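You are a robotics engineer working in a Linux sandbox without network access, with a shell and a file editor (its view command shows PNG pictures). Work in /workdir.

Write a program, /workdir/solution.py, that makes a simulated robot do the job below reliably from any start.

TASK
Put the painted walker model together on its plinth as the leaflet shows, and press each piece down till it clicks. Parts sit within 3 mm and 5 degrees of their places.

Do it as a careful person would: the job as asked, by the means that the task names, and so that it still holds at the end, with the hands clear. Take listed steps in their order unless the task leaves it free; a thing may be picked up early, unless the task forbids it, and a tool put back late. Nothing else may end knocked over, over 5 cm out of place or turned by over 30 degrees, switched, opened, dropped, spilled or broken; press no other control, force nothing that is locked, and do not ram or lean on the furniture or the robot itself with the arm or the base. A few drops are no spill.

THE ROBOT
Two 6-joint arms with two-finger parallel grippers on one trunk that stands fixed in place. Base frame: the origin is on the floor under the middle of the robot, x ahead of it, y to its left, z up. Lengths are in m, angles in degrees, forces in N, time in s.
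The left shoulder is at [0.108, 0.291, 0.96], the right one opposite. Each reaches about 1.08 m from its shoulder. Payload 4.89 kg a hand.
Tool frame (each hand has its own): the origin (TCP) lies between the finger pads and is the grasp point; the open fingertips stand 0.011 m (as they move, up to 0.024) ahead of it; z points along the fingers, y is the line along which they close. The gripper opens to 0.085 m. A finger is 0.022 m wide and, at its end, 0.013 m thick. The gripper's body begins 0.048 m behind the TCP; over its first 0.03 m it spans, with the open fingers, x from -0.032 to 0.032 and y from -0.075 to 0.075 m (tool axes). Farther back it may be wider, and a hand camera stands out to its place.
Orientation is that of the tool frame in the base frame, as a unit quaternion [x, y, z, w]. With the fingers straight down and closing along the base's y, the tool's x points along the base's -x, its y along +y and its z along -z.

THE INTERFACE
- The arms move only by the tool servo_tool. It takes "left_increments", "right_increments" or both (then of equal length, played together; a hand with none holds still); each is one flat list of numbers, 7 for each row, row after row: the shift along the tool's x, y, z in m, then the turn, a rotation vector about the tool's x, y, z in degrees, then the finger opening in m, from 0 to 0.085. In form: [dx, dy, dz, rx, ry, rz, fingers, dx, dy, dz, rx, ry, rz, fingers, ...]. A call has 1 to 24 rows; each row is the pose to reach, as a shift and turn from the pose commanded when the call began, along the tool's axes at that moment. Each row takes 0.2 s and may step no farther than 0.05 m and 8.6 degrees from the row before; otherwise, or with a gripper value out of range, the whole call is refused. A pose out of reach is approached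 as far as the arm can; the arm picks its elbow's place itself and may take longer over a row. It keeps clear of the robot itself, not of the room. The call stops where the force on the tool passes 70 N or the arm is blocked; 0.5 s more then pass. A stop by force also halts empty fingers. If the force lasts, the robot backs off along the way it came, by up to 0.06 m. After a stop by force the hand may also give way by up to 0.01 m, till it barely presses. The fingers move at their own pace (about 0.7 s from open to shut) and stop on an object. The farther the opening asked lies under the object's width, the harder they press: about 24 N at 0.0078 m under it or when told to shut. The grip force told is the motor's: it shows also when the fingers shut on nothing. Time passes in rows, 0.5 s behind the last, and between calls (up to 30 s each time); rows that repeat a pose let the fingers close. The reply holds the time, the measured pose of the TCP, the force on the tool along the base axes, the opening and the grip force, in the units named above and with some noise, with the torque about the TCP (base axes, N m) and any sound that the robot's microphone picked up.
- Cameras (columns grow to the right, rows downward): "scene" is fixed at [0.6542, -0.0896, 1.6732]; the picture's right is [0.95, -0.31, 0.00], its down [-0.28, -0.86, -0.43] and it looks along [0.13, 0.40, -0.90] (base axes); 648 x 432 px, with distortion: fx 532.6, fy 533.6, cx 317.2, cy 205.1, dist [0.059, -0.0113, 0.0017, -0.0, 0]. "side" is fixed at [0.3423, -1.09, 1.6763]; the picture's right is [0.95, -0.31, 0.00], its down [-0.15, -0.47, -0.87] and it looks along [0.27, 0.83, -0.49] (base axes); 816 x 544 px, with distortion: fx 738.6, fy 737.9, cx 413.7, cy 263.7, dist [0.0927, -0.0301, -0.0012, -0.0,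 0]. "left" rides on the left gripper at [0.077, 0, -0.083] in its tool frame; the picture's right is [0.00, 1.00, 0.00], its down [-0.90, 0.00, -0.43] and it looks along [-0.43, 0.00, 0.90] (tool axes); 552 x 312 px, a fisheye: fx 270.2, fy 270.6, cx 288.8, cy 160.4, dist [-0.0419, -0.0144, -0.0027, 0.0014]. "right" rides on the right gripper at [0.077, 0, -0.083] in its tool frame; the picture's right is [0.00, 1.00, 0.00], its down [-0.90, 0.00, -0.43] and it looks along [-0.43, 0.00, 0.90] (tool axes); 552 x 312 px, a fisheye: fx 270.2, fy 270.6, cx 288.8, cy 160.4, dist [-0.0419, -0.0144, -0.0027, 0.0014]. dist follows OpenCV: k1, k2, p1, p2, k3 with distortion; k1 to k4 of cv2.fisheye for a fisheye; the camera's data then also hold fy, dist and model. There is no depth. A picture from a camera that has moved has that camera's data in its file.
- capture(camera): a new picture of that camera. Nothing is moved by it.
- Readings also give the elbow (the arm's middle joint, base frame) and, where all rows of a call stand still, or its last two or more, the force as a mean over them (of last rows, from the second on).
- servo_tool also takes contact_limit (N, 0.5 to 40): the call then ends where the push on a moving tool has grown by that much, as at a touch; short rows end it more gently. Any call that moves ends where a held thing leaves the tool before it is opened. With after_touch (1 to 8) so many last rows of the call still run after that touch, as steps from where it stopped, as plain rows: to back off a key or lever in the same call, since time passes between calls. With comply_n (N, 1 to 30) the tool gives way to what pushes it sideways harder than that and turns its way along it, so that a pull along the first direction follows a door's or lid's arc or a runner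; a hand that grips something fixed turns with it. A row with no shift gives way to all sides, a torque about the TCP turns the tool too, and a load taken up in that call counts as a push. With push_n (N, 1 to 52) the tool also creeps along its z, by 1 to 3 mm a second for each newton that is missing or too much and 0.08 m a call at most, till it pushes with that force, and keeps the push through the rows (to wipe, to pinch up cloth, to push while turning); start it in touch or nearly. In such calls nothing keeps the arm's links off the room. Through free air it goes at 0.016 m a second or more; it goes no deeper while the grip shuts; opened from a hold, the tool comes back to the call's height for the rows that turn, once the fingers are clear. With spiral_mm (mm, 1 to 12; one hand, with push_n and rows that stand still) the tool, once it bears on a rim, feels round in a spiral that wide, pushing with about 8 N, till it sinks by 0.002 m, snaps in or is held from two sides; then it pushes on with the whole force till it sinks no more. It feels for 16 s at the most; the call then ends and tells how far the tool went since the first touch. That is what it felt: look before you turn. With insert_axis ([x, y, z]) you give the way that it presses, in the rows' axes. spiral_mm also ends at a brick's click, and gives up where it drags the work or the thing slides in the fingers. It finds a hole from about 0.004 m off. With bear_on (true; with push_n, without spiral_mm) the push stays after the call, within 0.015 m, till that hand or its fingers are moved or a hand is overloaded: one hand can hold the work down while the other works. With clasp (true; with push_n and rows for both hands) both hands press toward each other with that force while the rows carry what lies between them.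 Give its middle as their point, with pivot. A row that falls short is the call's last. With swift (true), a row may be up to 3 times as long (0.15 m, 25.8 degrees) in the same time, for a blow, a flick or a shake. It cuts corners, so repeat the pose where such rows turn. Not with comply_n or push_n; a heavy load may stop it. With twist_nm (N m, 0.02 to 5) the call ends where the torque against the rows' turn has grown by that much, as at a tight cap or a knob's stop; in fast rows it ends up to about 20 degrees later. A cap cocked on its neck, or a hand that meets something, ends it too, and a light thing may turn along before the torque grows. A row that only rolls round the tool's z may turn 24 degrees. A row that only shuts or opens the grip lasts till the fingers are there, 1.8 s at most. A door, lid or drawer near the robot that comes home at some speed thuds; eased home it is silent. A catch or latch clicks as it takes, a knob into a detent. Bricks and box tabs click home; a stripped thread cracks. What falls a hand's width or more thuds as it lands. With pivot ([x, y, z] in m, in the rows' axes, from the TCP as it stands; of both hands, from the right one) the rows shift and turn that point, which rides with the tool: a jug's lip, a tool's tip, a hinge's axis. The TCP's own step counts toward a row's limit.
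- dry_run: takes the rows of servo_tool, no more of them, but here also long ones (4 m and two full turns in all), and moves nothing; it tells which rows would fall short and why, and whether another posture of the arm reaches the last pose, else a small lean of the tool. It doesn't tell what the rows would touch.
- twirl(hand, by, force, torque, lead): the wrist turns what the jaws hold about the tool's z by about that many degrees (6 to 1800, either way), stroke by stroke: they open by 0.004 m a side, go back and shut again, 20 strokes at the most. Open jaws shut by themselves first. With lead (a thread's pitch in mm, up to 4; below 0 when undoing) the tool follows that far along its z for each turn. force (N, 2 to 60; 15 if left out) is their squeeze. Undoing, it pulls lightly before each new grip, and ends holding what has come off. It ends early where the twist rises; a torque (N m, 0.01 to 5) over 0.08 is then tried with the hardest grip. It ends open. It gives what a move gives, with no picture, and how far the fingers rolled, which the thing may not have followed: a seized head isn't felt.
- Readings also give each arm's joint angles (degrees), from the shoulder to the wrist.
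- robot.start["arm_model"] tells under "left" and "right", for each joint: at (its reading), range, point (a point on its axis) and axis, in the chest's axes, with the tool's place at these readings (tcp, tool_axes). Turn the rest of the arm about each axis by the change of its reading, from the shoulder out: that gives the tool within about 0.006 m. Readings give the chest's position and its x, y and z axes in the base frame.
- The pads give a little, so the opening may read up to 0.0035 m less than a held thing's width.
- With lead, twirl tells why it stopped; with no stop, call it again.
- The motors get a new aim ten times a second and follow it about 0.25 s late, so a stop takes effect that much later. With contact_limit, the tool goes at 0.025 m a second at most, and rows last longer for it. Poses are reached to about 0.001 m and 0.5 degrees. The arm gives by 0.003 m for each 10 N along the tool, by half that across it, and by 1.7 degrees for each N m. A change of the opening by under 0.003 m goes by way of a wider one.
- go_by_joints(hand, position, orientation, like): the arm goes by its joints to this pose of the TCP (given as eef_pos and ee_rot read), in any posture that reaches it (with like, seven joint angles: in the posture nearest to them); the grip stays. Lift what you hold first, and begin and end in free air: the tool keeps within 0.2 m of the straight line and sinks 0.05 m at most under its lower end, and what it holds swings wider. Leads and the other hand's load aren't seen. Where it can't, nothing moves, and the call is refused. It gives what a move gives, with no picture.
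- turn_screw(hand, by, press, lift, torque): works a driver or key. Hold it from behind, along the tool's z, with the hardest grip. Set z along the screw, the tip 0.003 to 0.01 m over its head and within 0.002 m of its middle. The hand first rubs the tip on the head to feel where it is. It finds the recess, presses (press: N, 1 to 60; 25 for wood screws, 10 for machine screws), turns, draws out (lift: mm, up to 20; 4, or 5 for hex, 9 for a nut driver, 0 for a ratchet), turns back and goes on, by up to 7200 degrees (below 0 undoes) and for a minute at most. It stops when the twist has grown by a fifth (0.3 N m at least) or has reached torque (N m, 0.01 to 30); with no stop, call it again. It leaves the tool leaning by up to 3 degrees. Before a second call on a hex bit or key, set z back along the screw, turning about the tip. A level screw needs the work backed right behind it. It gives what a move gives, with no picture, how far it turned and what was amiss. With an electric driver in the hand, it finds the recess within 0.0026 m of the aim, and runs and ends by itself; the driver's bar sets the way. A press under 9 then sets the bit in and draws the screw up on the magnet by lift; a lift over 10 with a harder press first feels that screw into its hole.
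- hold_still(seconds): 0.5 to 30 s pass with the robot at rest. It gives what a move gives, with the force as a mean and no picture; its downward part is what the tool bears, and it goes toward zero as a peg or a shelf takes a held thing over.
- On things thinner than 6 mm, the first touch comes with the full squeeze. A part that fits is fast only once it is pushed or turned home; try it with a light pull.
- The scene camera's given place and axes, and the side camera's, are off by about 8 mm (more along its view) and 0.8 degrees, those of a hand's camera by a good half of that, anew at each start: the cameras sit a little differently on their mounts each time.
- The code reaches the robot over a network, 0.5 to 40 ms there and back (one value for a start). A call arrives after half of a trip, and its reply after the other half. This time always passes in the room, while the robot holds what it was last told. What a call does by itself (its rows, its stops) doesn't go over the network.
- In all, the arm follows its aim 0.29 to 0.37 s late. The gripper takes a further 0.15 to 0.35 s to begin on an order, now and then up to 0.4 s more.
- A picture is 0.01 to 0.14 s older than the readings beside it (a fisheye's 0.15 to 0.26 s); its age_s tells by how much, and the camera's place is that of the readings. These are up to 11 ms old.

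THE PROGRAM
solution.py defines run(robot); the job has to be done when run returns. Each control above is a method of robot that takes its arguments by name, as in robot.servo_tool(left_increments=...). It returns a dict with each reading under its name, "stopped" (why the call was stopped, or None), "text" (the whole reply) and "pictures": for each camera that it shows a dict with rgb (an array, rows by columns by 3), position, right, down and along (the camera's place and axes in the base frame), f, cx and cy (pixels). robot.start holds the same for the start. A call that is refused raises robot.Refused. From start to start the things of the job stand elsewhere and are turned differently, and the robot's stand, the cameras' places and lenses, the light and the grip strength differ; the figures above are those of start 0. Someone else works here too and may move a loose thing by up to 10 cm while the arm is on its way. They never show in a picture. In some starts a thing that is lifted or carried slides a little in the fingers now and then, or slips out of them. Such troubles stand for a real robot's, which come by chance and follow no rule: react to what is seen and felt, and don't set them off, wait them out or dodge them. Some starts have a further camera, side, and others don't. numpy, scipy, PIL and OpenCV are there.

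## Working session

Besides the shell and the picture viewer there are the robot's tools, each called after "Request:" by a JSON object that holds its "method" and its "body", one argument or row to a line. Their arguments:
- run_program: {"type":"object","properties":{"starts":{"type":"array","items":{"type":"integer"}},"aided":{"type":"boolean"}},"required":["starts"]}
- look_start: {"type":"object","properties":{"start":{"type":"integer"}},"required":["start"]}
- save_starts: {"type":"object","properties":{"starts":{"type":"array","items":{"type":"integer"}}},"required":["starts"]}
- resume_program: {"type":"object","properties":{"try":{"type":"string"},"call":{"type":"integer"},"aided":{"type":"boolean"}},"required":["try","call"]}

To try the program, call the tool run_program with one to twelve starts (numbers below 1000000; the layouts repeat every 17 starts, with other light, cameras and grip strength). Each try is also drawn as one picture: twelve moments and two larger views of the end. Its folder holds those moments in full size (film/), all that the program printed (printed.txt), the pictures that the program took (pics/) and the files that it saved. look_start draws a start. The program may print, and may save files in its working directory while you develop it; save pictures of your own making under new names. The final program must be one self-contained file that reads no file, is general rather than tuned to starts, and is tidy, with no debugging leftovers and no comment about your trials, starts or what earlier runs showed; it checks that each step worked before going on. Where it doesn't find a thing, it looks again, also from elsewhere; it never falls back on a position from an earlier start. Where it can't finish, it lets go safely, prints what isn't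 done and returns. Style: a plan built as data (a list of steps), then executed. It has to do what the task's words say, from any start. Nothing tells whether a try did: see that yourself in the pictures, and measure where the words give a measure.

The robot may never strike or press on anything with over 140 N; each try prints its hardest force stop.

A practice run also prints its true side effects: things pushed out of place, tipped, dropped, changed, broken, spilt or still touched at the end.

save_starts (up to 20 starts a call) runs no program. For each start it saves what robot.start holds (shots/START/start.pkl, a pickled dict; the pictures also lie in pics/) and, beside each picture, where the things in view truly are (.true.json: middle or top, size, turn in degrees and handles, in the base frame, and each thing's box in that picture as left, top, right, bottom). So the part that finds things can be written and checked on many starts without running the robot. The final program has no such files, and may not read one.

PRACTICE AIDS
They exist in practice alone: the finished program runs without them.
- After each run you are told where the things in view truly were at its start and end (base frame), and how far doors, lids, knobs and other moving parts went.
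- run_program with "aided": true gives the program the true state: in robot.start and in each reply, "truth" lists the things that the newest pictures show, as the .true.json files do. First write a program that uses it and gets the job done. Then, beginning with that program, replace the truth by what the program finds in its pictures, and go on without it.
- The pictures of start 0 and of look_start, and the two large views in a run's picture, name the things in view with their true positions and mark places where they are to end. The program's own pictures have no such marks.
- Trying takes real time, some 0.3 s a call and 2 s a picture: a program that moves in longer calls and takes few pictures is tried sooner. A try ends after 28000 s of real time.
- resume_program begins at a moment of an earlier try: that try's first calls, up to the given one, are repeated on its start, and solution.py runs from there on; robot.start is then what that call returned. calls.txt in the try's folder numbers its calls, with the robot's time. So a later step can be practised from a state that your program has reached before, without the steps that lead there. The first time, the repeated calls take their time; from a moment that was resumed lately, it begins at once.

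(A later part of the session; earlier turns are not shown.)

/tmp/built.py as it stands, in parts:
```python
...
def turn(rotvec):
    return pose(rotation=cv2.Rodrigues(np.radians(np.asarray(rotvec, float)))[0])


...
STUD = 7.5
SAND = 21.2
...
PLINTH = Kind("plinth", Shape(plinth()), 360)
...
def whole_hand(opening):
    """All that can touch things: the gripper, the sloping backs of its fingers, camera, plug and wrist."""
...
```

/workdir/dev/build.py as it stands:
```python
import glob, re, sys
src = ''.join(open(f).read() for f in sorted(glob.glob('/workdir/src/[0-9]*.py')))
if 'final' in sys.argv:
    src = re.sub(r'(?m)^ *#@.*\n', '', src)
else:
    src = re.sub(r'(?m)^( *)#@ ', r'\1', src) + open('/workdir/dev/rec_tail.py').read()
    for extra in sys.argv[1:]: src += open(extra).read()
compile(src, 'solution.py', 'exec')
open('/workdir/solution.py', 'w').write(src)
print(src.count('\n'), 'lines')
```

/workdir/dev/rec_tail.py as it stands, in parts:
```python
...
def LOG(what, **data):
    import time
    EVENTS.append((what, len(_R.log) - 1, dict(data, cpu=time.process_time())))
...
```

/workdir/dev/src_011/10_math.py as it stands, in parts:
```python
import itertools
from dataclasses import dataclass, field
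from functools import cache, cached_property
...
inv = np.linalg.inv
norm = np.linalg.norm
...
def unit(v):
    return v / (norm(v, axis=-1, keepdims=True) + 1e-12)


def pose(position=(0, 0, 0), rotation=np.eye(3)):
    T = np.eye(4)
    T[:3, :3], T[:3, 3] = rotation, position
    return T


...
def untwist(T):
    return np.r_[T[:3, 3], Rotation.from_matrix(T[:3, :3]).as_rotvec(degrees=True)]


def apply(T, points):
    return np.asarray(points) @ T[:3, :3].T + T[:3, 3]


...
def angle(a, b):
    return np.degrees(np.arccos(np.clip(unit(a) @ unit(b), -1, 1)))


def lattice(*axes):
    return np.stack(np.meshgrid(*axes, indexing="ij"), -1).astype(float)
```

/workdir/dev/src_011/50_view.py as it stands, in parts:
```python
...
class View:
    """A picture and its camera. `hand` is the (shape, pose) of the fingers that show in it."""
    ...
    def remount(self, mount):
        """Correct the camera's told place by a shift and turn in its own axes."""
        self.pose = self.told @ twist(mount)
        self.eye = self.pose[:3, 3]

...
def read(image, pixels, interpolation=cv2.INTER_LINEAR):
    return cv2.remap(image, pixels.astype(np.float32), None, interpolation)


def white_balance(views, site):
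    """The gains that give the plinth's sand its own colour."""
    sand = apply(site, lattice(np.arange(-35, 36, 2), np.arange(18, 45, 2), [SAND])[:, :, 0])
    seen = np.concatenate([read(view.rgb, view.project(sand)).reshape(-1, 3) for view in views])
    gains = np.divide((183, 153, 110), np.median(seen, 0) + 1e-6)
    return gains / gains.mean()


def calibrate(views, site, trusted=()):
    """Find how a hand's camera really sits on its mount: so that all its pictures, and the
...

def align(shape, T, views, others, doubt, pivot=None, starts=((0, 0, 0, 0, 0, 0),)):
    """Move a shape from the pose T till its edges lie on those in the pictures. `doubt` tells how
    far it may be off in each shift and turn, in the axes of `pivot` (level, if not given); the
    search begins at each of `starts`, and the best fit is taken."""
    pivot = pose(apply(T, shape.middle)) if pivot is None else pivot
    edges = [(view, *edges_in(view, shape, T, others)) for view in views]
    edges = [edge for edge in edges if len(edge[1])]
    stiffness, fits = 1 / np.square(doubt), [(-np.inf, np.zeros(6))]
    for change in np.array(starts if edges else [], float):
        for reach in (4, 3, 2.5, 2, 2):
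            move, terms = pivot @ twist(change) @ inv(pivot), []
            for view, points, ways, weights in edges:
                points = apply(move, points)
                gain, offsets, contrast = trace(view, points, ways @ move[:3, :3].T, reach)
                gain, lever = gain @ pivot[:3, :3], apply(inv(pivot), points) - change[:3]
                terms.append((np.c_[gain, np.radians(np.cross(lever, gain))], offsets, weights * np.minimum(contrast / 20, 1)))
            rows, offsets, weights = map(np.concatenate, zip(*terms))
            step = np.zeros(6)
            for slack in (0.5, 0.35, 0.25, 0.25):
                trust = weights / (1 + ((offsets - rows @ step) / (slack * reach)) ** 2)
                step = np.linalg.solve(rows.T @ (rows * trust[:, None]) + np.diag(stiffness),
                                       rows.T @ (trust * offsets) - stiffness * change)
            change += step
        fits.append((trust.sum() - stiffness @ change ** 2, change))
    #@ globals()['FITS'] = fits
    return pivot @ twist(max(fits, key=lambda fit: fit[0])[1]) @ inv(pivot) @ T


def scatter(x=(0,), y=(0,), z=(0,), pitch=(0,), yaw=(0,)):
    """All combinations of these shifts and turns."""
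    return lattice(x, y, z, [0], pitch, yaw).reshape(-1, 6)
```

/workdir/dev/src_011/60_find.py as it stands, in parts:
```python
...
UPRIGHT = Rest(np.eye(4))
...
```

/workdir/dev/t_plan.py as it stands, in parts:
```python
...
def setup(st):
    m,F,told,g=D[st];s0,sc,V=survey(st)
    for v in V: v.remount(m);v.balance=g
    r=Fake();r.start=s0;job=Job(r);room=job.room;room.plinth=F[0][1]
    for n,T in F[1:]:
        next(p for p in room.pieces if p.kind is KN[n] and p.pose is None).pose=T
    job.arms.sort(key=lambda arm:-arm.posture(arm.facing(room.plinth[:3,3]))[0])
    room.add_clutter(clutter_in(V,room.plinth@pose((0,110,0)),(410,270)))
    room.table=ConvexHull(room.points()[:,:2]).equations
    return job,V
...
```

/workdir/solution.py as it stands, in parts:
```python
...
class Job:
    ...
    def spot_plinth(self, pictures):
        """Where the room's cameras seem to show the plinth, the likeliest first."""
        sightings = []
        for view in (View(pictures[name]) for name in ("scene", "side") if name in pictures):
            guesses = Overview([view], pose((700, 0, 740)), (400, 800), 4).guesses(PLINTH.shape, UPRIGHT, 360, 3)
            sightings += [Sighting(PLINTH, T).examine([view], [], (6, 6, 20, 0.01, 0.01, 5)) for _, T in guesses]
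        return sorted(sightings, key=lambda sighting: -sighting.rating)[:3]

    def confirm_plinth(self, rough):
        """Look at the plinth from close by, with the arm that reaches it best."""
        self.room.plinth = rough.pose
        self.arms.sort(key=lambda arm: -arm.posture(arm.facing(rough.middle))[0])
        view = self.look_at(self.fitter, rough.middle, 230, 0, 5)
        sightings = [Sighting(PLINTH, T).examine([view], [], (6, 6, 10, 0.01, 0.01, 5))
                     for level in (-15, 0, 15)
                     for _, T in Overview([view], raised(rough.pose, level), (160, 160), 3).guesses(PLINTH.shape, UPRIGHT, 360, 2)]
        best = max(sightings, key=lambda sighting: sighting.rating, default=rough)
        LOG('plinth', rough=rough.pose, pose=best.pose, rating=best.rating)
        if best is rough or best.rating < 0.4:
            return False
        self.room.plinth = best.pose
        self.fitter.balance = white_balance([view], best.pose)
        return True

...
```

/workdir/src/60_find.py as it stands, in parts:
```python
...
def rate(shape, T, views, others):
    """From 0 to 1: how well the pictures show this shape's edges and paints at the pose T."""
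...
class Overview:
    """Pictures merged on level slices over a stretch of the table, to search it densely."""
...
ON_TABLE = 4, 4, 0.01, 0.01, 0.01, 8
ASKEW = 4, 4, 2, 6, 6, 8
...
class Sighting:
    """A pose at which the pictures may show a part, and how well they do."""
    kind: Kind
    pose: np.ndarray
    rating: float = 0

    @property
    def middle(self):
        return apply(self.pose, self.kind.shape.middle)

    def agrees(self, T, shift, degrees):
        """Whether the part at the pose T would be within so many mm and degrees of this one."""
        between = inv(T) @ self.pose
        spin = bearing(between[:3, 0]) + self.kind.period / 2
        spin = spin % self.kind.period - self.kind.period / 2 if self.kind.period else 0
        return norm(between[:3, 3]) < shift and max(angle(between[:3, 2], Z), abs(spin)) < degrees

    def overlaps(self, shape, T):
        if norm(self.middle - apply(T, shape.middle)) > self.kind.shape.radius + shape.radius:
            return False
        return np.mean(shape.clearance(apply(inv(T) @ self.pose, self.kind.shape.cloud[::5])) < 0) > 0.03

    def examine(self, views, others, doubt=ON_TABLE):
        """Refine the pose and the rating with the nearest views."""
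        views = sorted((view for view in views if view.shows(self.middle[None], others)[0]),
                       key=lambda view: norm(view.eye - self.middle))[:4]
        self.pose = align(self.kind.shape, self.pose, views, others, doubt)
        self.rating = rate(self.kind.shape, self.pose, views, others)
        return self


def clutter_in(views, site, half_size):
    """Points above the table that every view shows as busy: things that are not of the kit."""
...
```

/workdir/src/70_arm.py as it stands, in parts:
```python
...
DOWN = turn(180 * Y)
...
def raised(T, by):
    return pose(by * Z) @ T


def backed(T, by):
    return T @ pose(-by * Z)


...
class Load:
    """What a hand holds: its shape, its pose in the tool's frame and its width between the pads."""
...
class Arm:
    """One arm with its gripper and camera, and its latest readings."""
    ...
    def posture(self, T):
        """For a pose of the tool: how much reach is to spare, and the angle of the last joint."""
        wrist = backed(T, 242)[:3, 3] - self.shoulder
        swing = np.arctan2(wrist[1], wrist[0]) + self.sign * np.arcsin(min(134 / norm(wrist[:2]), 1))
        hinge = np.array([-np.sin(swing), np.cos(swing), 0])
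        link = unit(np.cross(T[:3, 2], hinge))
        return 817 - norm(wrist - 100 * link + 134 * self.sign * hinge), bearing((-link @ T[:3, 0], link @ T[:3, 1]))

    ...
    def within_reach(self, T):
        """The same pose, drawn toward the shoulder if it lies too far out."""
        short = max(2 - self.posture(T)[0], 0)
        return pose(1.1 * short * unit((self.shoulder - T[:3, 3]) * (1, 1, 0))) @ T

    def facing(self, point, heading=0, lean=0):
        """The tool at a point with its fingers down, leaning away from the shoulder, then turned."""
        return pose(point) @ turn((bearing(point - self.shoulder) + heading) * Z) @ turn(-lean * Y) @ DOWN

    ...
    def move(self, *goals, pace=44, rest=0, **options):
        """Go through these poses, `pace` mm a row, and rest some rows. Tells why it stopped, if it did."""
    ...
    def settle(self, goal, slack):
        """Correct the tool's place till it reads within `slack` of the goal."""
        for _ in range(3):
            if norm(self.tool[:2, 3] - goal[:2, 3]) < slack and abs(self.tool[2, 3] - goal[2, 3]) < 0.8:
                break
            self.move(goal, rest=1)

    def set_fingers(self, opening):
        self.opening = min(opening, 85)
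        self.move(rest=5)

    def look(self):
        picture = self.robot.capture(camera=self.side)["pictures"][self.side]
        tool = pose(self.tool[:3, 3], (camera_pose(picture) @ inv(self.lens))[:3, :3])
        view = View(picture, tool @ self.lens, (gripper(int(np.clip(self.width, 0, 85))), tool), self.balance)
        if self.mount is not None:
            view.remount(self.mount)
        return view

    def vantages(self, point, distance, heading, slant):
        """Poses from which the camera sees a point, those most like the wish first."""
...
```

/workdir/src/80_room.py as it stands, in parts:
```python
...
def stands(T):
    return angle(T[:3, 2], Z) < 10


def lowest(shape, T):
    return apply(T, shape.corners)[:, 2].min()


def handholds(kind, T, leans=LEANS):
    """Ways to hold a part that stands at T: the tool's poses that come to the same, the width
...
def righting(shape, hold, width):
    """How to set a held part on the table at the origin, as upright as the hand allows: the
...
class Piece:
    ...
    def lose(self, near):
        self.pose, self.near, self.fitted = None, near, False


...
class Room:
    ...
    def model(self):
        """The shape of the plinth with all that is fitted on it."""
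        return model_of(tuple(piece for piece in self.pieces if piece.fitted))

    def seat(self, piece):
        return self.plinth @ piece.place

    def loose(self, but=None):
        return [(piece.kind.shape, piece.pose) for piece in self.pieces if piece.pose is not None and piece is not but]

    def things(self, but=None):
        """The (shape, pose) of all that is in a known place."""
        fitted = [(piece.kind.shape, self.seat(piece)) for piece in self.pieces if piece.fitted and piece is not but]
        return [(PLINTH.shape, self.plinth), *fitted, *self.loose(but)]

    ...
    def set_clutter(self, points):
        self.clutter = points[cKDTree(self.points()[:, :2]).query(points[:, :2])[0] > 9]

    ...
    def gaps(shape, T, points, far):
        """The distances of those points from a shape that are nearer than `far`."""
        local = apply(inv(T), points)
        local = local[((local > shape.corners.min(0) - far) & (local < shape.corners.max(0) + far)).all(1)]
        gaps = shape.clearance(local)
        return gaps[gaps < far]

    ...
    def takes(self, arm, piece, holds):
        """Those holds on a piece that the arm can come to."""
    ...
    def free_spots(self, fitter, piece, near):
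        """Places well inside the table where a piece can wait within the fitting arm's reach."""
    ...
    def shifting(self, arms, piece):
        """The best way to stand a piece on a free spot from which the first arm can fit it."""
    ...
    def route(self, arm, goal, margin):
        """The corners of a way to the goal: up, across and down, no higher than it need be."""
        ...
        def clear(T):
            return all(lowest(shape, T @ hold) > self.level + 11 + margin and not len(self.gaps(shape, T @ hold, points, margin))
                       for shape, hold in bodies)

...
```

View /workdir/runs/011_start11/film.png

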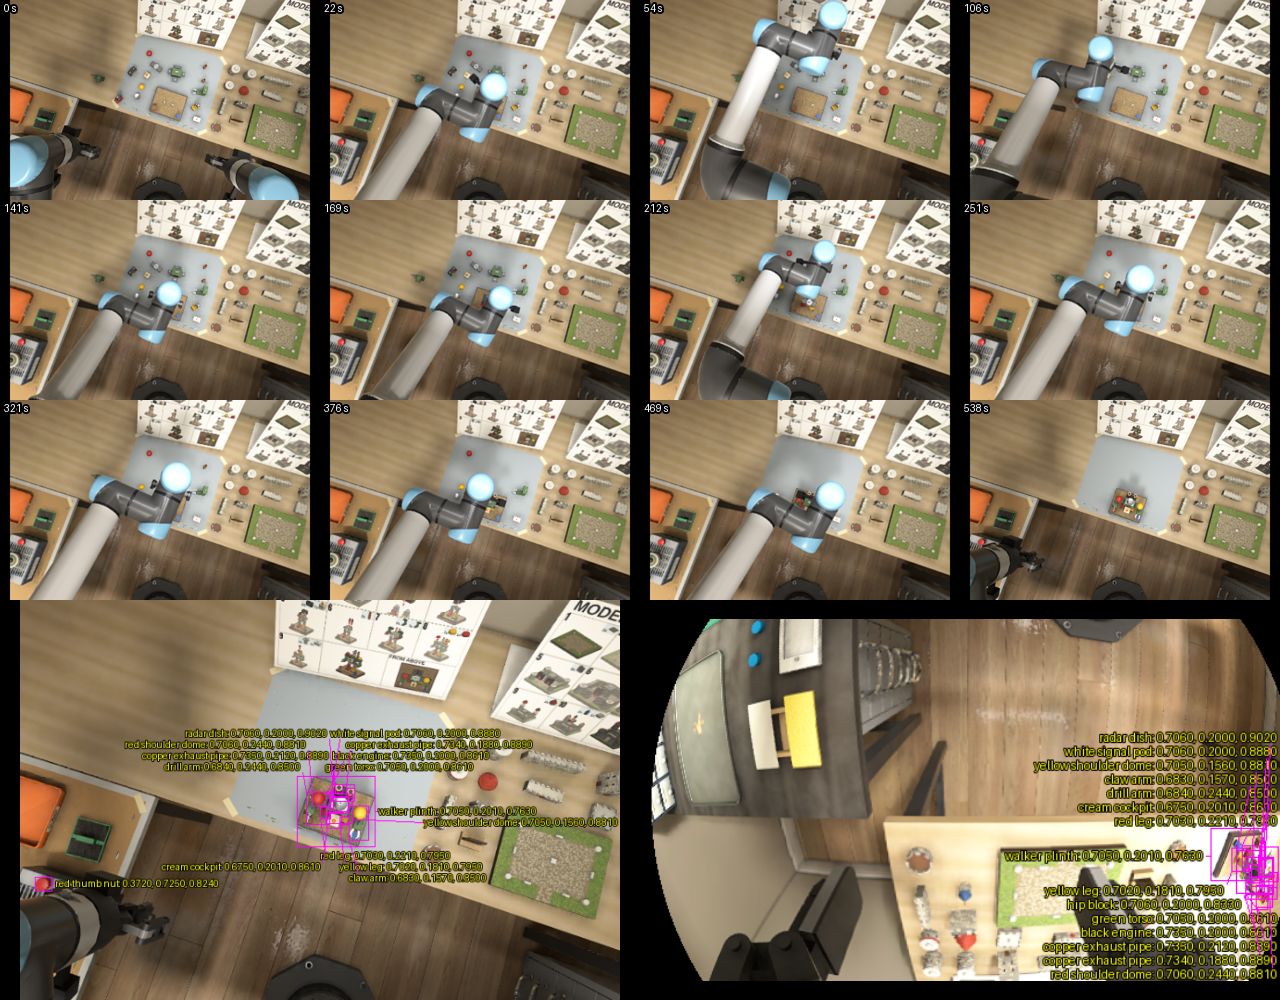

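```bash
cd /workdir && cat > src/90_job.py <<'E'


# --------------------------------------------------------------------------------------
# The job
# --------------------------------------------------------------------------------------

# Heading, slant and distance of the looks at the plinth; places beside it to look at.
PLINTH_TOUR = (0, 5, 220), (-50, 45, 190), (-100, 25, 220), (-150, 5, 190), (50, 25, 190), (100, 10, 220), (150, 35, 190)
TABLE_TOUR = (-230, 0), (-230, 210), (-20, 230), (170, 210), (170, 0), (-20, 80)
OUTSKIRTS = (-360, 0), (-360, 210), (0, -60), (320, 100)

# Where to try beside the aim, in the tool's axes, when a part stands on the rim of its stud.
NUDGES = (0, 0), (0, 0), (1.5, 0), (-1.5, 0), (0, 1.3), (0, -1.3), (3, 0), (-3, 0)
TRIES = 9


class Stuck(Exception):
    """A step can't be done."""


def share_out(sightings, pieces):
    """Give each piece the best sighting of its kind that no better one overlaps. Also tells
    which sightings leave a doubt: weak ones, and those that have a close rival."""
    chosen, doubtful = {}, []
    ranking = sorted(sightings, key=lambda sighting: -sighting.rating)
    for sighting in ranking:
        waiting = [piece for piece in pieces if piece.kind is sighting.kind and piece not in chosen]
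        if waiting and not any(sighting.overlaps(other.kind.shape, other.pose) for other in chosen.values()):
            chosen[waiting[0]] = sighting
    for best in chosen.values():
        rivals = [rival for rival in ranking
                  if rival.kind is best.kind and rival.rating > best.rating - 0.12 and rival not in chosen.values()
                  and not rival.agrees(best.pose, 6, 20)
                  and not any(rival.overlaps(other.kind.shape, other.pose) for other in chosen.values() if other is not best)]
        if rivals or best.rating < 0.42:
            doubtful += [best, *rivals[:1]]
    return chosen, doubtful


class Job:
    def __init__(self, robot):
        self.robot, self.room = robot, Room()
        self.arms = [Arm(robot, side) for side in ("left", "right")]
        self.survey_views, self.lookalikes = [], []

    @property
    def fitter(self):
        return self.arms[0]

    # Moving and looking

    def park(self, arm):
        home = pose(arm.shoulder + (390, 30 * arm.sign, 140)) @ DOWN
        if norm(arm.tool[:3, 3] - home[:3, 3]) > 20:
            arm.move(arm.within_reach(raised(arm.tool, max(home[2, 3] - 80 - arm.tool[2, 3], 0))), home)

    def go(self, arm, goal, land=True):
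        """Travel through free air to the goal, or to above it, with the other arm out of the way."""
        self.park(self.arms[arm is self.fitter])
        for margin in (14, 60):
            first, last = self.room.route(arm, goal, margin)
            if not arm.move(first, first, last, last, *[goal] * land, rest=2):
                return
            #@ LOG('bump', tool=arm.tool, goal=goal)
            arm.move(arm.within_reach(raised(arm.tool, 40)))
        raise Stuck("the arm's way is blocked")

    def look_at(self, arm, point, distance, heading=0, slant=15):
        points, hand = self.room.points(), whole_hand(int(arm.opening))
        for T in arm.vantages(point, distance, heading, slant):
            if lowest(hand, T) > self.room.level + 90 * bool(arm.load) + 50 and not len(Room.gaps(hand, T, points, 20)):
                self.go(arm, T)
                return arm.look()
        return self.look_at(arm, point, distance + 40, heading, slant) if distance < 700 else arm.look()

    def look_over(self, places):
        return [self.look_at(self.fitter, apply(self.room.plinth, (x, y, 20)), 260) for x, y in places]

    # Finding the plinth

    def spot_plinth(self, pictures):
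        """Where the room's cameras seem to show the plinth, the likeliest first."""
        sightings = []
        for view in (View(pictures[name]) for name in ("scene", "side") if name in pictures):
            guesses = Overview([view], pose((700, 0, 740)), (400, 800), 4).guesses(PLINTH.shape, UPRIGHT, 360, 3)
            sightings += [Sighting(PLINTH, T).examine([view], [], (6, 6, 20, 0.01, 0.01, 5)) for _, T in guesses]
        return sorted(sightings, key=lambda sighting: -sighting.rating)[:3]

    def confirm_plinth(self, rough):
        """Look at the plinth from close by, with the arm that reaches it best."""
        self.room.plinth = rough.pose
        self.arms.sort(key=lambda arm: -arm.posture(arm.facing(rough.middle))[0])
        view = self.look_at(self.fitter, rough.middle, 230, 0, 5)
        overviews = (Overview([view], raised(rough.pose, level), (160, 160), 3) for level in (-15, 0, 15))
        sightings = [Sighting(PLINTH, T).examine([view], [], (6, 6, 10, 0.01, 0.01, 5))
                     for overview in overviews for _, T in overview.guesses(PLINTH.shape, UPRIGHT, 360, 2)]
        best = max(sightings, key=lambda sighting: sighting.rating, default=rough)
        #@ LOG('plinth', rough=rough.pose, pose=best.pose, rating=best.rating)
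        if best is rough or best.rating < 0.4:
            return False
        self.room.plinth = best.pose
        self.fitter.balance = white_balance([view], best.pose)
        return True

    def find_plinth(self):
        """Find the plinth, and true the fitting hand's camera on it."""
        room, pictures = self.room, self.robot.start["pictures"]
        for _ in range(3):
            if any(map(self.confirm_plinth, self.spot_plinth(pictures))):
                views = [self.look_at(self.fitter, apply(room.plinth, SAND * Z), distance, heading, slant)
                         for heading, slant, distance in PLINTH_TOUR]
                correction = calibrate(views, room.plinth)
                if correction is not None:
                    self.fitter.mount, self.survey_views = correction[:6], views
                    room.plinth = align(PLINTH.shape, raised(room.plinth, correction[6]), views, [], ON_TABLE, starts=around(4, 2))
                    #@ LOG('calibrated', correction=correction, plinth=room.plinth, side=self.fitter.side, balance=self.fitter.balance)
                    return
            for arm in self.arms:
                self.park(arm)
            pictures = {name: self.robot.capture(camera=name)["pictures"][name] for name in ("scene", "side") if name in pictures}
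        raise Stuck("the plinth was not found")

    def track_model(self, views, others):
        """Follow small shifts of the model. Tells whether the views show it there."""
        room = self.room
        plinth = align(room.model, room.plinth, views, others, (2, 2, 0.01, 0.01, 0.01, 1), starts=around(3))
        rating = rate(room.model, plinth, views, others)
        #@ LOG('model', was=room.plinth, plinth=plinth, rating=rating)
        if rating > 0.3:
            room.plinth = plinth
        return rating > 0.3

    def find_model(self):
        """Look for the model again, all round its last place."""
        room = self.room
        for heading in (0, 90, -90):
            views = [self.look_at(self.fitter, room.plinth[:3, 3], 380, heading + side, 15) for side in (-40, 40)]
            guesses = Overview(views, room.plinth, (180, 180), 3).guesses(PLINTH.shape, UPRIGHT, 360, 4)
            poses = [align(room.model, T, views, [], ON_TABLE, starts=around(4)) for T in [room.plinth] + [T for _, T in guesses]]
            ratings = [rate(room.model, T, views, []) for T in poses]
            #@ LOG('refound', was=room.plinth, plinth=poses[np.argmax(ratings)], rating=max(ratings))
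            if max(ratings) > 0.3:
                room.plinth = poses[np.argmax(ratings)]
                return
        raise Stuck("the plinth was not found again")

    def true_camera(self, arm):
        """True the other hand's camera on the model, whose place is known."""
        room = self.room
        view = self.look_at(arm, apply(room.plinth, SAND * Z), 240)
        seen = align(room.model, room.plinth, [view], room.loose(), (4, 4, 4, 0.5, 0.5, 0.5), view.pose, around(3, 3))
        arm.mount = untwist(inv(view.told) @ room.plinth @ inv(seen) @ view.pose)
        view.remount(arm.mount)
        arm.balance = white_balance([view], room.plinth)
        #@ LOG('calibrated', correction=arm.mount, plinth=room.plinth, side=arm.side, balance=arm.balance)

    # Finding the parts

    def sightings_of(self, kind, overviews, rests):
        """The likeliest places of a kind of part, lying in any of these ways."""
        known = self.room.things()
        guesses = [(score, rest, T) for overview in overviews for rest in rests
                   for score, T in overview.guesses(kind.shape, rest, kind.period if rest is UPRIGHT else 360, 8)]
        guesses.sort(key=lambda guess: -guess[0])
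        likely = (Sighting(kind, T, ON_TABLE if rest is UPRIGHT else ASKEW) for score, rest, T in guesses if score > 0.25 * guesses[0][0])
        apart = (sighting for sighting in likely if not any(sighting.overlaps(*thing) for thing in known)
                 and all(norm(sighting.middle - point)  > 10 for point in self.lookalikes))
        return [sighting.examine(overviews[0].views, known) for sighting in itertools.islice(apart, 24)]

    def identify(self, pieces, sightings, views):
        """Share the sightings out among the pieces, with closer looks where there is a doubt."""
        for heading in (0, 100, -100):
            looked = []
            for point in (sighting.middle for sighting in share_out(sightings, pieces)[1]):
                if all(norm(point - other) > 40 for other in looked):
                    looked.append(point)
                    views.append(self.look_at(self.fitter, point, 180, heading, 30))
            for sighting in sightings:
                if any(norm(sighting.middle - point) < 60 for point in looked):
                    sighting.examine(views, self.room.things())
            #@ LOG('looked', n=len(looked))
        #@ for piece, sighting in share_out(sightings, pieces)[0].items(): LOG('found', name=piece.kind.name, pose=sighting.pose, rating=sighting.rating, rivals=sorted([(s.rating, s.pose) for s in sightings if s.kind is piece.kind], key=lambda r: -r[0])[:4])
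        return share_out(sightings, pieces)[0]

    def find_parts(self):
        room, views = self.room, self.survey_views + self.look_over(TABLE_TOUR)
        site, half_size = room.plinth @ pose((0, 110, 0)), (410, 270)
        overview = Overview(views, site, half_size)
        sightings = [sighting for kind in dict.fromkeys(piece.kind for piece in room.pieces)
                     for sighting in self.sightings_of(kind, [overview], [UPRIGHT])]
        for piece, sighting in self.identify(room.pieces, sightings, views).items():
            if sighting.rating > 0.3:
                piece.pose, piece.rating = sighting.pose, sighting.rating
        room.set_clutter(clutter_in(views, site, half_size))
        room.table = ConvexHull(room.points()[:, :2]).equations
        kit = cKDTree(room.points())
        if all(piece.pose is not None for piece in room.pieces):
            self.lookalikes = [sighting.middle for sighting in sightings
                               if sighting.rating > 0.3 and kit.query(sighting.middle)[0] > 25]

    def search_in(self, piece, views, site, half_size, least):
        """Look for a piece in these views, standing or fallen: on the table, the plinth or its stud."""
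        room, kind = self.room, piece.kind
        overviews = [Overview(views, site, half_size), Overview(views, raised(room.plinth, SAND), (76, 60))]
        sightings = self.sightings_of(kind, overviews, [UPRIGHT, *kind.falls])
        sightings += [Sighting(kind, raised(room.seat(piece), z), ASKEW).examine(views, room.things()) for z in (0, 3.5, 7)]
        best = self.identify([piece], sightings, views)[piece]
        if best.rating > least:
            piece.pose, piece.rating = best.pose, best.rating
            room.set_clutter(room.clutter)

    def search(self, piece):
        """Look for a lost piece from all round where it was last, then all over the table."""
        room, views = self.room, []
        if piece.near is not None:
            near = np.r_[piece.near[:2], room.level]
            views = [self.look_at(self.fitter, near, 280, heading, slant) for heading, slant in AROUND]
            self.track_model(views, room.loose())
            self.search_in(piece, views, pose(near), (150, 150), max(0.3, 0.7 * piece.rating))
        if piece.pose is None:
            views += self.look_over(TABLE_TOUR + OUTSKIRTS)
            self.search_in(piece, views, room.plinth @ pose((0, 110, 0)), (480, 270), 0.3)
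        if piece.pose is None:
            raise Stuck(f"the {piece.kind.name} was not found")

    # Handling

    def pick_up(self, piece, grasp, trusting):
        """Take the piece, if it is still where it was seen. Tells whether the hand holds it."""
        arm, kind, others = grasp.arm, piece.kind, self.room.things(but=piece)
        hold = inv(grasp.take) @ piece.pose
        if arm.mount is None:
            self.true_camera(arm)
        arm.opening = grasp.opening
        self.go(arm, arm.within_reach(backed(grasp.take, 65)))
        seen = Sighting(kind, piece.pose).examine([arm.look()], others, starts=around(4))
        #@ LOG('pregrasp', name=kind.name, was=piece.pose, pose=seen.pose, rating=seen.rating, expected=piece.rating, cost=grasp.cost, take=grasp.take, opening=grasp.opening, side=arm.side)
        there = seen.agrees(piece.pose, 4, 10) and seen.rating > 0.6 * piece.rating
        T = seen.pose if there else piece.pose
        piece.lose(T[:3, 3])
        if not (there or trusting):
            return False
        take = T @ inv(hold)
        if not arm.move(take, pace=5, rest=1, contact_limit=8):
            arm.settle(take, 1)
            arm.set_fingers(0)
            #@ LOG('closed', width=arm.width, expected=grasp.width, tool=arm.tool, take=take, force=arm.force)
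            if abs(arm.width - grasp.width) < 4.5:
                T = align(kind.shape, T, [arm.look()], others, (2, 2, 0.2, 0.5, 0.5, 3) if stands(T) else (2, 2, 1, 3, 3, 3))
                arm.load, arm.sounds = Load(kind.shape, inv(arm.tool) @ T, arm.width), ""
                #@ LOG('inhand', hold=arm.load.hold, planned=hold)
                return True
            arm.set_fingers(grasp.opening)
        #@ LOG('missed', tool=arm.tool, take=take, force=arm.force)
        arm.move(arm.within_reach(backed(take, 65)), pace=15)
        return False

    def check_hold(self, arm):
        """See whether the part has slid down in the fingers; gives the view."""
        view, load, across = arm.look(), arm.load, arm.tool[:3, 1]
        level = unit(np.cross(across, -Z))
        pads = pose(arm.tool[:3, 3], np.c_[level, across, np.cross(level, across)])
        slides = lattice([0], [0], (0, 2.5, 5, 7.5), [0], (-6, 0, 6), [0]).reshape(-1, 6)
        T = align(load.shape, arm.tool @ load.hold, [view], self.room.things(), (0.5, 0.5, 4, 1, 3, 2), pads, slides)
        #@ LOG('hover', hold=inv(arm.tool) @ T, before=load.hold, rating=rate(load.shape, T, [view], self.room.things()), width=arm.width)
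        load.hold = inv(arm.tool) @ T
        return view

    def take_aim(self, arm):
        """See how the part sits in the fingers and where the model stands."""
        view = self.check_hold(arm)
        if not self.track_model([view], [(arm.load.shape, arm.tool @ arm.load.hold), *self.room.loose()]):
            return False
        return True

    def let_go(self, arm, opening):
        arm.load = None
        arm.move(pose(arm.force * (0.15, 0.15, 0.3)) @ arm.tool)
        arm.set_fingers(opening)
        #@ LOG('released', tool=arm.tool, force=arm.force)
        arm.move(arm.within_reach(backed(arm.tool, 30)), pace=10)
        arm.move(arm.within_reach(backed(arm.tool, 35)), rest=2)

    def set_down(self, piece, arm, goal, opening):
        """Carry the held piece to a pose on the table and leave it there."""
        self.go(arm, raised(goal, 28) @ inv(arm.load.hold))
        self.check_hold(arm)
        leave = goal @ inv(arm.load.hold)
        if not arm.move(raised(leave, 5), pace=5, contact_limit=3):
            arm.move(raised(leave, -3), pace=1, contact_limit=3)
        #@ LOG('setdown', tool=arm.tool, leave=leave, force=arm.force)
        self.let_go(arm, opening)
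        piece.lose(goal[:3, 3])
        if angle(goal[:3, 2], Z) < 1 and abs(goal[2, 3] - self.room.level) < 1:
            piece.pose = goal

    def press(self, arm, leave):
        """Press the held part down toward its seat. Tells whether it is home."""
        if "snap" not in arm.sounds:
            arm.move(raised(leave, -3), pace=1, contact_limit=6)
            #@ LOG('touch', tool=arm.tool, leave=leave, force=arm.force, sounds=arm.sounds, width=arm.width)
        if "snap" not in arm.sounds and arm.tool[2, 3] - leave[2, 3] < 4:
            arm.move(raised(arm.tool, -8), pace=1, contact_limit=18)
            #@ LOG('press', tool=arm.tool, leave=leave, force=arm.force, sounds=arm.sounds, width=arm.width)
        return "snap" in arm.sounds or abs(arm.tool[2, 3] - leave[2, 3]) < 1.5

    def insert(self, arm, place):
        """Bring the held part to this pose on the plinth and press it home. Tells whether that worked."""
        def leave():
            return self.room.plinth @ place @ inv(arm.load.hold)

        if norm((arm.tool - leave())[:3, 3]) < STUD + 2 and self.press(arm, leave()):
            return True
        self.go(arm, raised(leave(), 25), land=False)
        if not self.take_aim(arm):
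            self.find_model()
            self.go(arm, raised(leave(), 25), land=False)
        for nudge in NUDGES:
            arm.move(raised(leave(), 18), pace=5, rest=2, contact_limit=6)
            self.take_aim(arm)
            aim = leave() @ pose((*nudge, 0))
            above = raised(aim, STUD + 1.5)
            if not arm.move(above, pace=4, rest=1, contact_limit=6):
                arm.settle(above, 0.45)
            #@ LOG('above', tool=arm.tool, leave=leave(), nudge=nudge)
            if self.press(arm, aim):
                return True
        return False

    def is_seated(self, arm, piece):
        """Whether the picture shows the piece at its place."""
        room, view = self.room, arm.look()
        self.track_model([view], room.loose())
        seen = Sighting(piece.kind, room.seat(piece)).examine([view], room.things(but=piece), (1, 1, 1, 1, 1, 2))
        #@ LOG('fitted', name=piece.kind.name, goal=room.seat(piece), seen=seen.pose, rating=seen.rating)
        return seen.rating > 0.25 and seen.agrees(room.seat(piece), 3, 5)

    def handle(self, piece, trusting):
        """Move a piece once: to its seat, or else to a spot from which that can be done."""
        room, origin = self.room, piece.pose
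        fitting = room.fitting(self.fitter, piece, origin)
        grasp = fitting or room.shifting(self.arms, piece)
        if grasp is None:
            raise Stuck(f"the {piece.kind.name} can't be reached")
        arm, goal = grasp.arm, grasp.leave @ inv(grasp.take) @ origin
        place = inv(room.plinth) @ goal
        #@ LOG('plan', name=piece.kind.name, fitting=bool(fitting), tilt=angle(origin[:3, 2], Z), left=angle(goal[:3, 2], Z), at=origin, to=goal, cost=grasp.cost)
        if not self.pick_up(piece, grasp, trusting):
            return
        try:
            if not fitting:
                self.set_down(piece, arm, goal, grasp.release)
            elif self.insert(arm, place):
                self.let_go(arm, grasp.release)
                piece.fitted = True
                if not self.is_seated(arm, piece):
                    piece.lose(goal[:3, 3])
            else:
                self.set_down(piece, arm, origin, grasp.opening)
        except Slipped:
            #@ LOG('slipped', tool=arm.tool, sounds=arm.sounds)
            piece.lose(arm.tool[:3, 3])
            arm.move(arm.within_reach(raised(arm.tool, 40)))

    def fit(self, piece):
        before = None
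        for _ in range(TRIES):
            if piece.pose is None:
                self.search(piece)
            unmoved = before is not None and before.agrees(piece.pose, 3, 7)
            before = Sighting(piece.kind, piece.pose)
            self.handle(piece, trusting=unmoved)
            if piece.fitted:
                return
        raise Stuck(f"the {piece.kind.name} did not click home")

    def inspect(self):
        room = self.room
        views = [self.look_at(self.fitter, apply(room.plinth, 90 * Z), 260, heading, 35) for heading in (-60, 60)]
        if not self.track_model(views, []):
            raise Stuck("the model does not look as the leaflet shows it")

    def leave_off(self):
        """Put down what is still held, and take the hands clear."""
        for arm in self.arms:
            if arm.load:
                with contextlib.suppress(Slipped):
                    fall = lowest(arm.load.shape, arm.tool @ arm.load.hold) - self.room.level
                    arm.move(raised(arm.tool, -fall - 3), pace=4, contact_limit=3)
                    self.let_go(arm, arm.width + 8)
            self.park(arm)


@dataclass
class Step:
    name: str
    action: callable
    arguments: tuple = ()


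def make_plan(job):
    return [Step("find the plinth", job.find_plinth),
            Step("find the parts", job.find_parts),
            *[Step(f"fit the {piece.kind.name}", job.fit, (piece,)) for piece in job.room.pieces],
            Step("look the model over", job.inspect)]


def run(robot):
    job = Job(robot)
    #@ globals()['JOB'] = job
    plan = make_plan(job)
    for number, step in enumerate(plan):
        try:
            step.action(*step.arguments)
        except (Stuck, robot.Refused) as reason:
            print(f"Stopped: {reason}. Not done: {', '.join(step.name for step in plan[number:])}.")
            break
    job.leave_off()
E
python3 - <<'E'
def sub(f, old, new):
    s=open(f).read(); assert s.count(old)==1,(f,old,s.count(old)); open(f,'w').write(s.replace(old,new))
f='/workdir/src/90_job.py'
sub(f,'''        view = self.check_hold(arm)
        if not self.track_model([view], [(arm.load.shape, arm.tool @ arm.load.hold), *self.room.loose()]):
            return False
        return True
''','''        view = self.check_hold(arm)
        return self.track_model([view], [(arm.load.shape, arm.tool @ arm.load.hold), *self.room.loose()])
''')
sub(f,'''OUTSKIRTS =''','''AROUND = (-140, 25), (-50, 25), (0, 0), (50, 25), (140, 25)
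OUTSKIRTS =''')
sub(f,'point)  > 10','point) > 10')
sub(f,'.examine([view], [], (6, 6, 20, 0.01, 0.01, 5))','.examine([view], [])')
sub(f,'[Sighting(PLINTH, T).examine([view], []) for','[Sighting(PLINTH, T, (6, 6, 20, 0.01, 0.01, 5)).examine([view], []) for')
sub(f,'Sighting(PLINTH, T).examine([view], [], (6, 6, 10, 0.01, 0.01, 5))','Sighting(PLINTH, T, (6, 6, 10, 0.01, 0.01, 5)).examine([view], [])')
sub(f,'Sighting(piece.kind, room.seat(piece)).examine([view], room.things(but=piece), (1, 1, 1, 1, 1, 2))','Sighting(piece.kind, room.seat(piece), (1, 1, 1, 1, 1, 2)).examine([view], room.things(but=piece))')
f='/workdir/src/60_find.py'
sub(f,'''    """A pose at which the pictures may show a part, and how well they do."""
    kind: Kind
    pose: np.ndarray
''','''    """A pose at which the pictures may show a part, how far that may be off, and how well they do."""
    kind: Kind
    pose: np.ndarray
    doubt: tuple = ON_TABLE
''')
sub(f,'def examine(self, views, others, doubt=ON_TABLE):','def examine(self, views, others, starts=around(0, 0)):')
sub(f,'views, others, doubt)\n        self.rating','views, others, self.doubt, starts=starts)\n        self.rating')
f='/workdir/src/50_view.py'
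s=open(f).read()
s=s[:s.index('\n\ndef scatter(')]
s=s.replace('def align(shape, T, views, others, doubt, pivot=None, starts=((0, 0, 0, 0, 0, 0),)):','''def around(pitch, rings=1):
    """Shifts on a square grid, as starts for `align`."""
    steps = pitch * np.arange(-rings, rings + 1)
    return lattice(steps, steps, *[[0]] * 4).reshape(-1, 6)


def align(shape, T, views, others, doubt, pivot=None, starts=around(0, 0)):''')
open(f,'w').write(s)
sub('/workdir/src/10_math.py','import itertools\nfrom dataclasses import dataclass, field','import contextlib\nimport itertools\nfrom dataclasses import dataclass')
E
sed -i 's/room.add_clutter/room.set_clutter/' dev/t_plan.py; python3 dev/build.py && OMP_NUM_THREADS=1 OPENBLAS_NUM_THREADS=1 timeout 550 python3 dev/t_plan.py
```

```text
1638 lines
0 rele:0 yele:5w20 hibl:5 toto:1 enen:2 coco:3 expi:0 expi:1 drar:2 clar:1 redo:0 yedo:3 sipo:5 radi:0 5s
1 rele:1 yele:8Lw20 hibl:1 toto:1 enen:1 coco:4 expi:0 expi:1 drar:2 clar[l24 c2 r120]:1 redo:6L yedo:10 sipo:9L radi:0 8s
2 rele:0 yele:8w20 hibl:1 toto:1 enen:5 coco:4 expi:6 expi:2 drar:1 clar:1 redo:0 yedo:0 sipo:8 radi:0 6s
3 rele:8Lw20 yele:12Lw20 hibl:1 toto:1 enen:10L coco:3 expi:0 expi:1 drar:1 clar:1 redo:1 yedo:0 sipo:10 radi:0 5s
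4 rele[l24 c4 r19]:1 yele[l24 c2 r20]:8w20 hibl:1 toto:1 enen:4 coco:3 expi:0 expi[l35 c5 r22]:1 drar:1 clar:6L redo:0 yedo:1 sipo:10 radi:3 10s
5 rele:1 yele:3w20 hibl:1 toto:1 enen[l24 c4 r42]:1 coco[l12 c1 r44]:3 expi:0 expi:3 drar:3 clar:1 redo:6L yedo:3 sipo:12L radi:0 7s
6 rele:0 yele[l12 c7 r19]:3w20 hibl:2 toto:1 enen:6 coco:3 expi:0 expi:1 drar:2 clar:2 redo:0 yedo:4 sipo:8 radi:0 7s
7 rele:0 yele[r55 c19 r6]:3w20 hibl:1 toto[l24 c2 r44]:0 enen:6 coco:9 expi:5 expi:10L drar:1 clar:FAIL redo:1 yedo:6L sipo:10 radi:0 10s
8 rele:3w20 yele:3w20 hibl:2w60 toto:6L enen:2 coco:3 expi:1 expi:1 drar:1 clar[l35 c4 r20]:1 redo:2 yedo:2 sipo:4 radi:0 10s
9 rele:2 yele:4w20 hibl:1 toto:6L enen[l12 c5 r110]:1 coco:3 expi[l24 c5 r40]:0 expi:6 drar:1 clar:1 redo:1 yedo:1 sipo:4 radi:0 19s
10 rele:3 yele:5w20 hibl:2 toto:1 enen:4 coco:3 expi:6L expi:7L drar:1 clar[l12 c4 r10]:1 redo:5L yedo:1 sipo:4 radi:0 9s
11 rele:2 yele:3w20 hibl:2 toto:1 enen:1 coco:3 expi:1 expi:6L drar:3 clar:1 redo:0 yedo:0 sipo:7 radi:0 7s
12 rele:3w20 yele[l55 c9 r3]:2w20 hibl:0 toto:1 enen:7 coco:4 expi:0 expi:1 drar[l24 c2 r22]:1 clar:2 redo:1 yedo:4 sipo[l24 c10 r3]:5 radi:0 20s
13 rele[r24 c4 r33]:1 yele:4w20 hibl:7L toto:1 enen:6 coco[r35 c7 r11]:13 expi:0 expi:1 drar:1 clar:1 redo:1 yedo:0 sipo:12L radi:0 13s
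14 rele:2 yele:3w20 hibl:1 toto:1 enen:1 coco[l0 c1 r220]:3 expi:2 expi:1 drar:1 clar:3 redo:1 yedo:8L sipo:6 radi:1 14s
15 rele:0 yele:3w20 hibl:2 toto:8Lw45 enen:3 coco:7 expi:0 expi:1 drar:1 clar:1 redo:5 yedo:0 sipo:10 radi:0 9s
16 rele:4 yele:3w20 hibl:1 toto:1 enen:3 coco:3 expi:2 expi:1 drar:2 clar:1 redo:0 yedo:6 sipo[l35 c6 r103]:9L radi:0 15s
```

```bash
cd /workdir && cat > /tmp/q.py <<'E'
import sys; sys.path.insert(0,'/workdir/dev')
from t_plan import *
job,V=setup(7);room=job.room
for p in room.pieces[:9]: p.fitted=True;p.pose=None
p=room.pieces[9];T=p.pose;print(T[:3,3],room.plinth[:3,3],job.fitter.side)
holds=list(handholds(p.kind,T))
for arm in job.arms:
    for g in room.takes(arm,p,holds):
        tool,c=righting(p.kind.shape,inv(g.take)@T,g.width)
        print(arm.side,'%.1f %.1f lean %.0f reach %.0f open %.0f'%(g.cost,c,angle(g.take[:3,2],-Z),arm.posture(g.take)[0],g.opening))
print(list(room.free_spots(job.fitter,p,T[:3,3])))
print([ (arm.side, round(max(arm.posture(h[0][0])[0] for h in holds))) for arm in job.arms])
E
python3 /tmp/q.py
```

```text
[1006.14   65.15  740.44] [811.99 174.62 740.44] left
left 3.2 0.0 lean 24 reach 12 open 38
left 3.9 0.0 lean 24 reach 12 open 38
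left 4.5 0.0 lean 35 reach 46 open 38
[array([877.17, 319.54, 740.45]), array([832.17, 319.59, 740.45]), array([937.08, 244.46, 740.44]), array([937.02, 199.46, 740.44]), array([907.13, 289.5 , 740.45]), array([921.97, 154.48, 740.44])]
[('left', 83), ('right', 0)]
```

```bash
cd /workdir && sed -i 's/p.fitted=True/p.fitted=True;p.pose=None/' dev/t_plan.py && OMP_NUM_THREADS=1 OPENBLAS_NUM_THREADS=1 timeout 550 python3 dev/t_plan.py 7 13 12 3
cat > dev/t_fall.py <<'E'
from t_plan import *
def g(st):
    job,V=setup(st);room=job.room;rng=np.random.default_rng(st);out=[]
    for p in room.pieces:
        s=p.kind.name+':'
        spot=list(room.free_spots(job.fitter,p,p.pose[:3,3]))[0];t0=time.time();n=0
        for r in p.kind.falls:
            p.pose=pose(spot)@turn(rng.uniform(0,360)*Z)@r.pose;n+=1
            h=room.shifting(job.arms,p);s+=' %.0f>'%angle(r.pose[:3,2],Z)
            if not h: s+='FAIL';continue
            L=h.leave@inv(h.take)@p.pose
            s+='%.0f(%.0f,%.0f w%.0f f%.0f c%.0f)'%(angle(L[:3,2],Z),angle(h.take[:3,2],-Z),angle(h.leave[:3,2],-Z),h.width,lowest(p.kind.shape,L)-room.level,h.cost)
        out.append(s+' %.0fs'%((time.time()-t0)/n));p.fitted=True;p.pose=None
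    return '\n'.join(out)
if __name__=='__main__':
    from multiprocessing import Pool
    for l in Pool(2).imap(g,[int(a) for a in sys.argv[1:]]): print(l)
E
OMP_NUM_THREADS=1 OPENBLAS_NUM_THREADS=1 timeout 400 python3 dev/t_fall.py 11
```

```text
7 rele:0 yele[r55 c19 r6]:3w20 hibl:1 toto[l24 c2 r44]:0 enen:6 coco:4 expi:5 expi:10L drar:1 clar[l24 c3 r12]:1 redo:1 yedo:6L sipo:10 radi:0 8s
13 rele[r24 c4 r33]:1 yele:4w20 hibl:7L toto:1 enen:6 coco[r35 c7 r11]:3 expi:0 expi:1 drar:1 clar:1 redo:1 yedo:0 sipo:4 radi:0 7s
12 rele:3w20 yele[l55 c9 r3]:2w20 hibl:0 toto:1 enen:7 coco:4 expi:0 expi:1 drar[l24 c2 r22]:1 clar:2 redo:1 yedo:4 sipo[l35 c9 r34]:5 radi:0 9s
3 rele:8Lw20 yele:12Lw20 hibl:1 toto:1 enen:10L coco:3 expi:0 expi:1 drar:1 clar:1 redo:1 yedo:0 sipo:10 radi:0 4s
red leg: 94>0(45,49 w23 f-0 c4) 94>0(45,49 w23 f-0 c6) 99>0(35,64 w23 f-0 c3) 106>0(45,61 w23 f-0 c5) 180>61(55,64 w38 f-0 c34) 2s
yellow leg: 94>14(24,56 w22 f0 c12) 94>0(35,59 w23 f0 c5) 99>0(35,64 w19 f0 c4) 106>0(45,61 w23 f0 c5) 180>61(55,64 w23 f0 c35) 3s
hip block: 90>14(12,64 w62 f6 c18) 132>39(45,48 w61 f0 c28) 180>71(45,64 w25 f0 c39) 154>45(45,64 w25 f-0 c27) 90>2(24,64 w25 f-0 c4) 2s
torso: 125>FAIL 151>FAIL 151>FAIL 126>FAIL 180>FAIL 154>63(35,56 w33 f0 c43) 154>43(55,56 w33 f0 c27) 90>14(12,64 w33 f0 c12) 90>2(24,64 w33 f0 c5) 0s
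engine: 90>2(24,64 w41 f0 c4) 180>92(24,64 w21 f0 c48) 90>2(24,64 w21 f0 c4) 132>29(55,48 w21 f0 c17) 3s
cockpit: 89>13(12,64 w23 f1 c8) 90>0(35,55 w23 f0 c4) 90>14(12,64 w23 f0 c9) 90>0(35,55 w23 f0 c3) 142>33(45,64 w23 f0 c19) 135>36(35,64 w23 f0 c20) 135>47(24,64 w23 f0 c25) 2s
exhaust pipe: 88>0(24,64 w13 f0 c3) 180>71(45,64 w13 f1 c41) 13s
exhaust pipe: 88>0(24,64 w13 f0 c3) 180>71(45,64 w13 f1 c40) 13s
drill arm: 94>18(12,64 w66 f0 c11) 66>0(24,42 w66 f0 c2) 91>0(35,56 w18 f0 c2) 137>49(24,64 w20 f0 c26) 2s
claw arm: 94>30(0,64 w64 f0 c16) 66>2(0,64 w64 f0 c2) 91>23(12,56 w34 f0 c15) 137>49(24,64 w20 f0 c26) 2s
red dome: 180>71(45,64 w27 f1 c40) 160>51(45,64 w28 f0 c30) 116>56(12,48 w27 f0 c29) 6s
yellow dome: 180>71(45,64 w28 f1 c40) 160>96(5,64 w28 f0 c49) 116>23(45,48 w27 f0 c16) 14s
signal pod: 67>0(12,55 w33 f0 c3) 139>51(24,64 w33 f0 c28) 90>2(24,64 w33 f0 c5) 118>42(12,64 w33 f0 c23) 152>64(24,64 w25 f0 c34) 180>92(24,64 w25 f0 c48) 90>0(35,55 w25 f0 c3) 3s
radar dish: 69>0(24,45 w28 f-0 c3) 158>82(12,64 w27 f-0 c44) 180>71(45,64 w27 f4 c46) 8s
```

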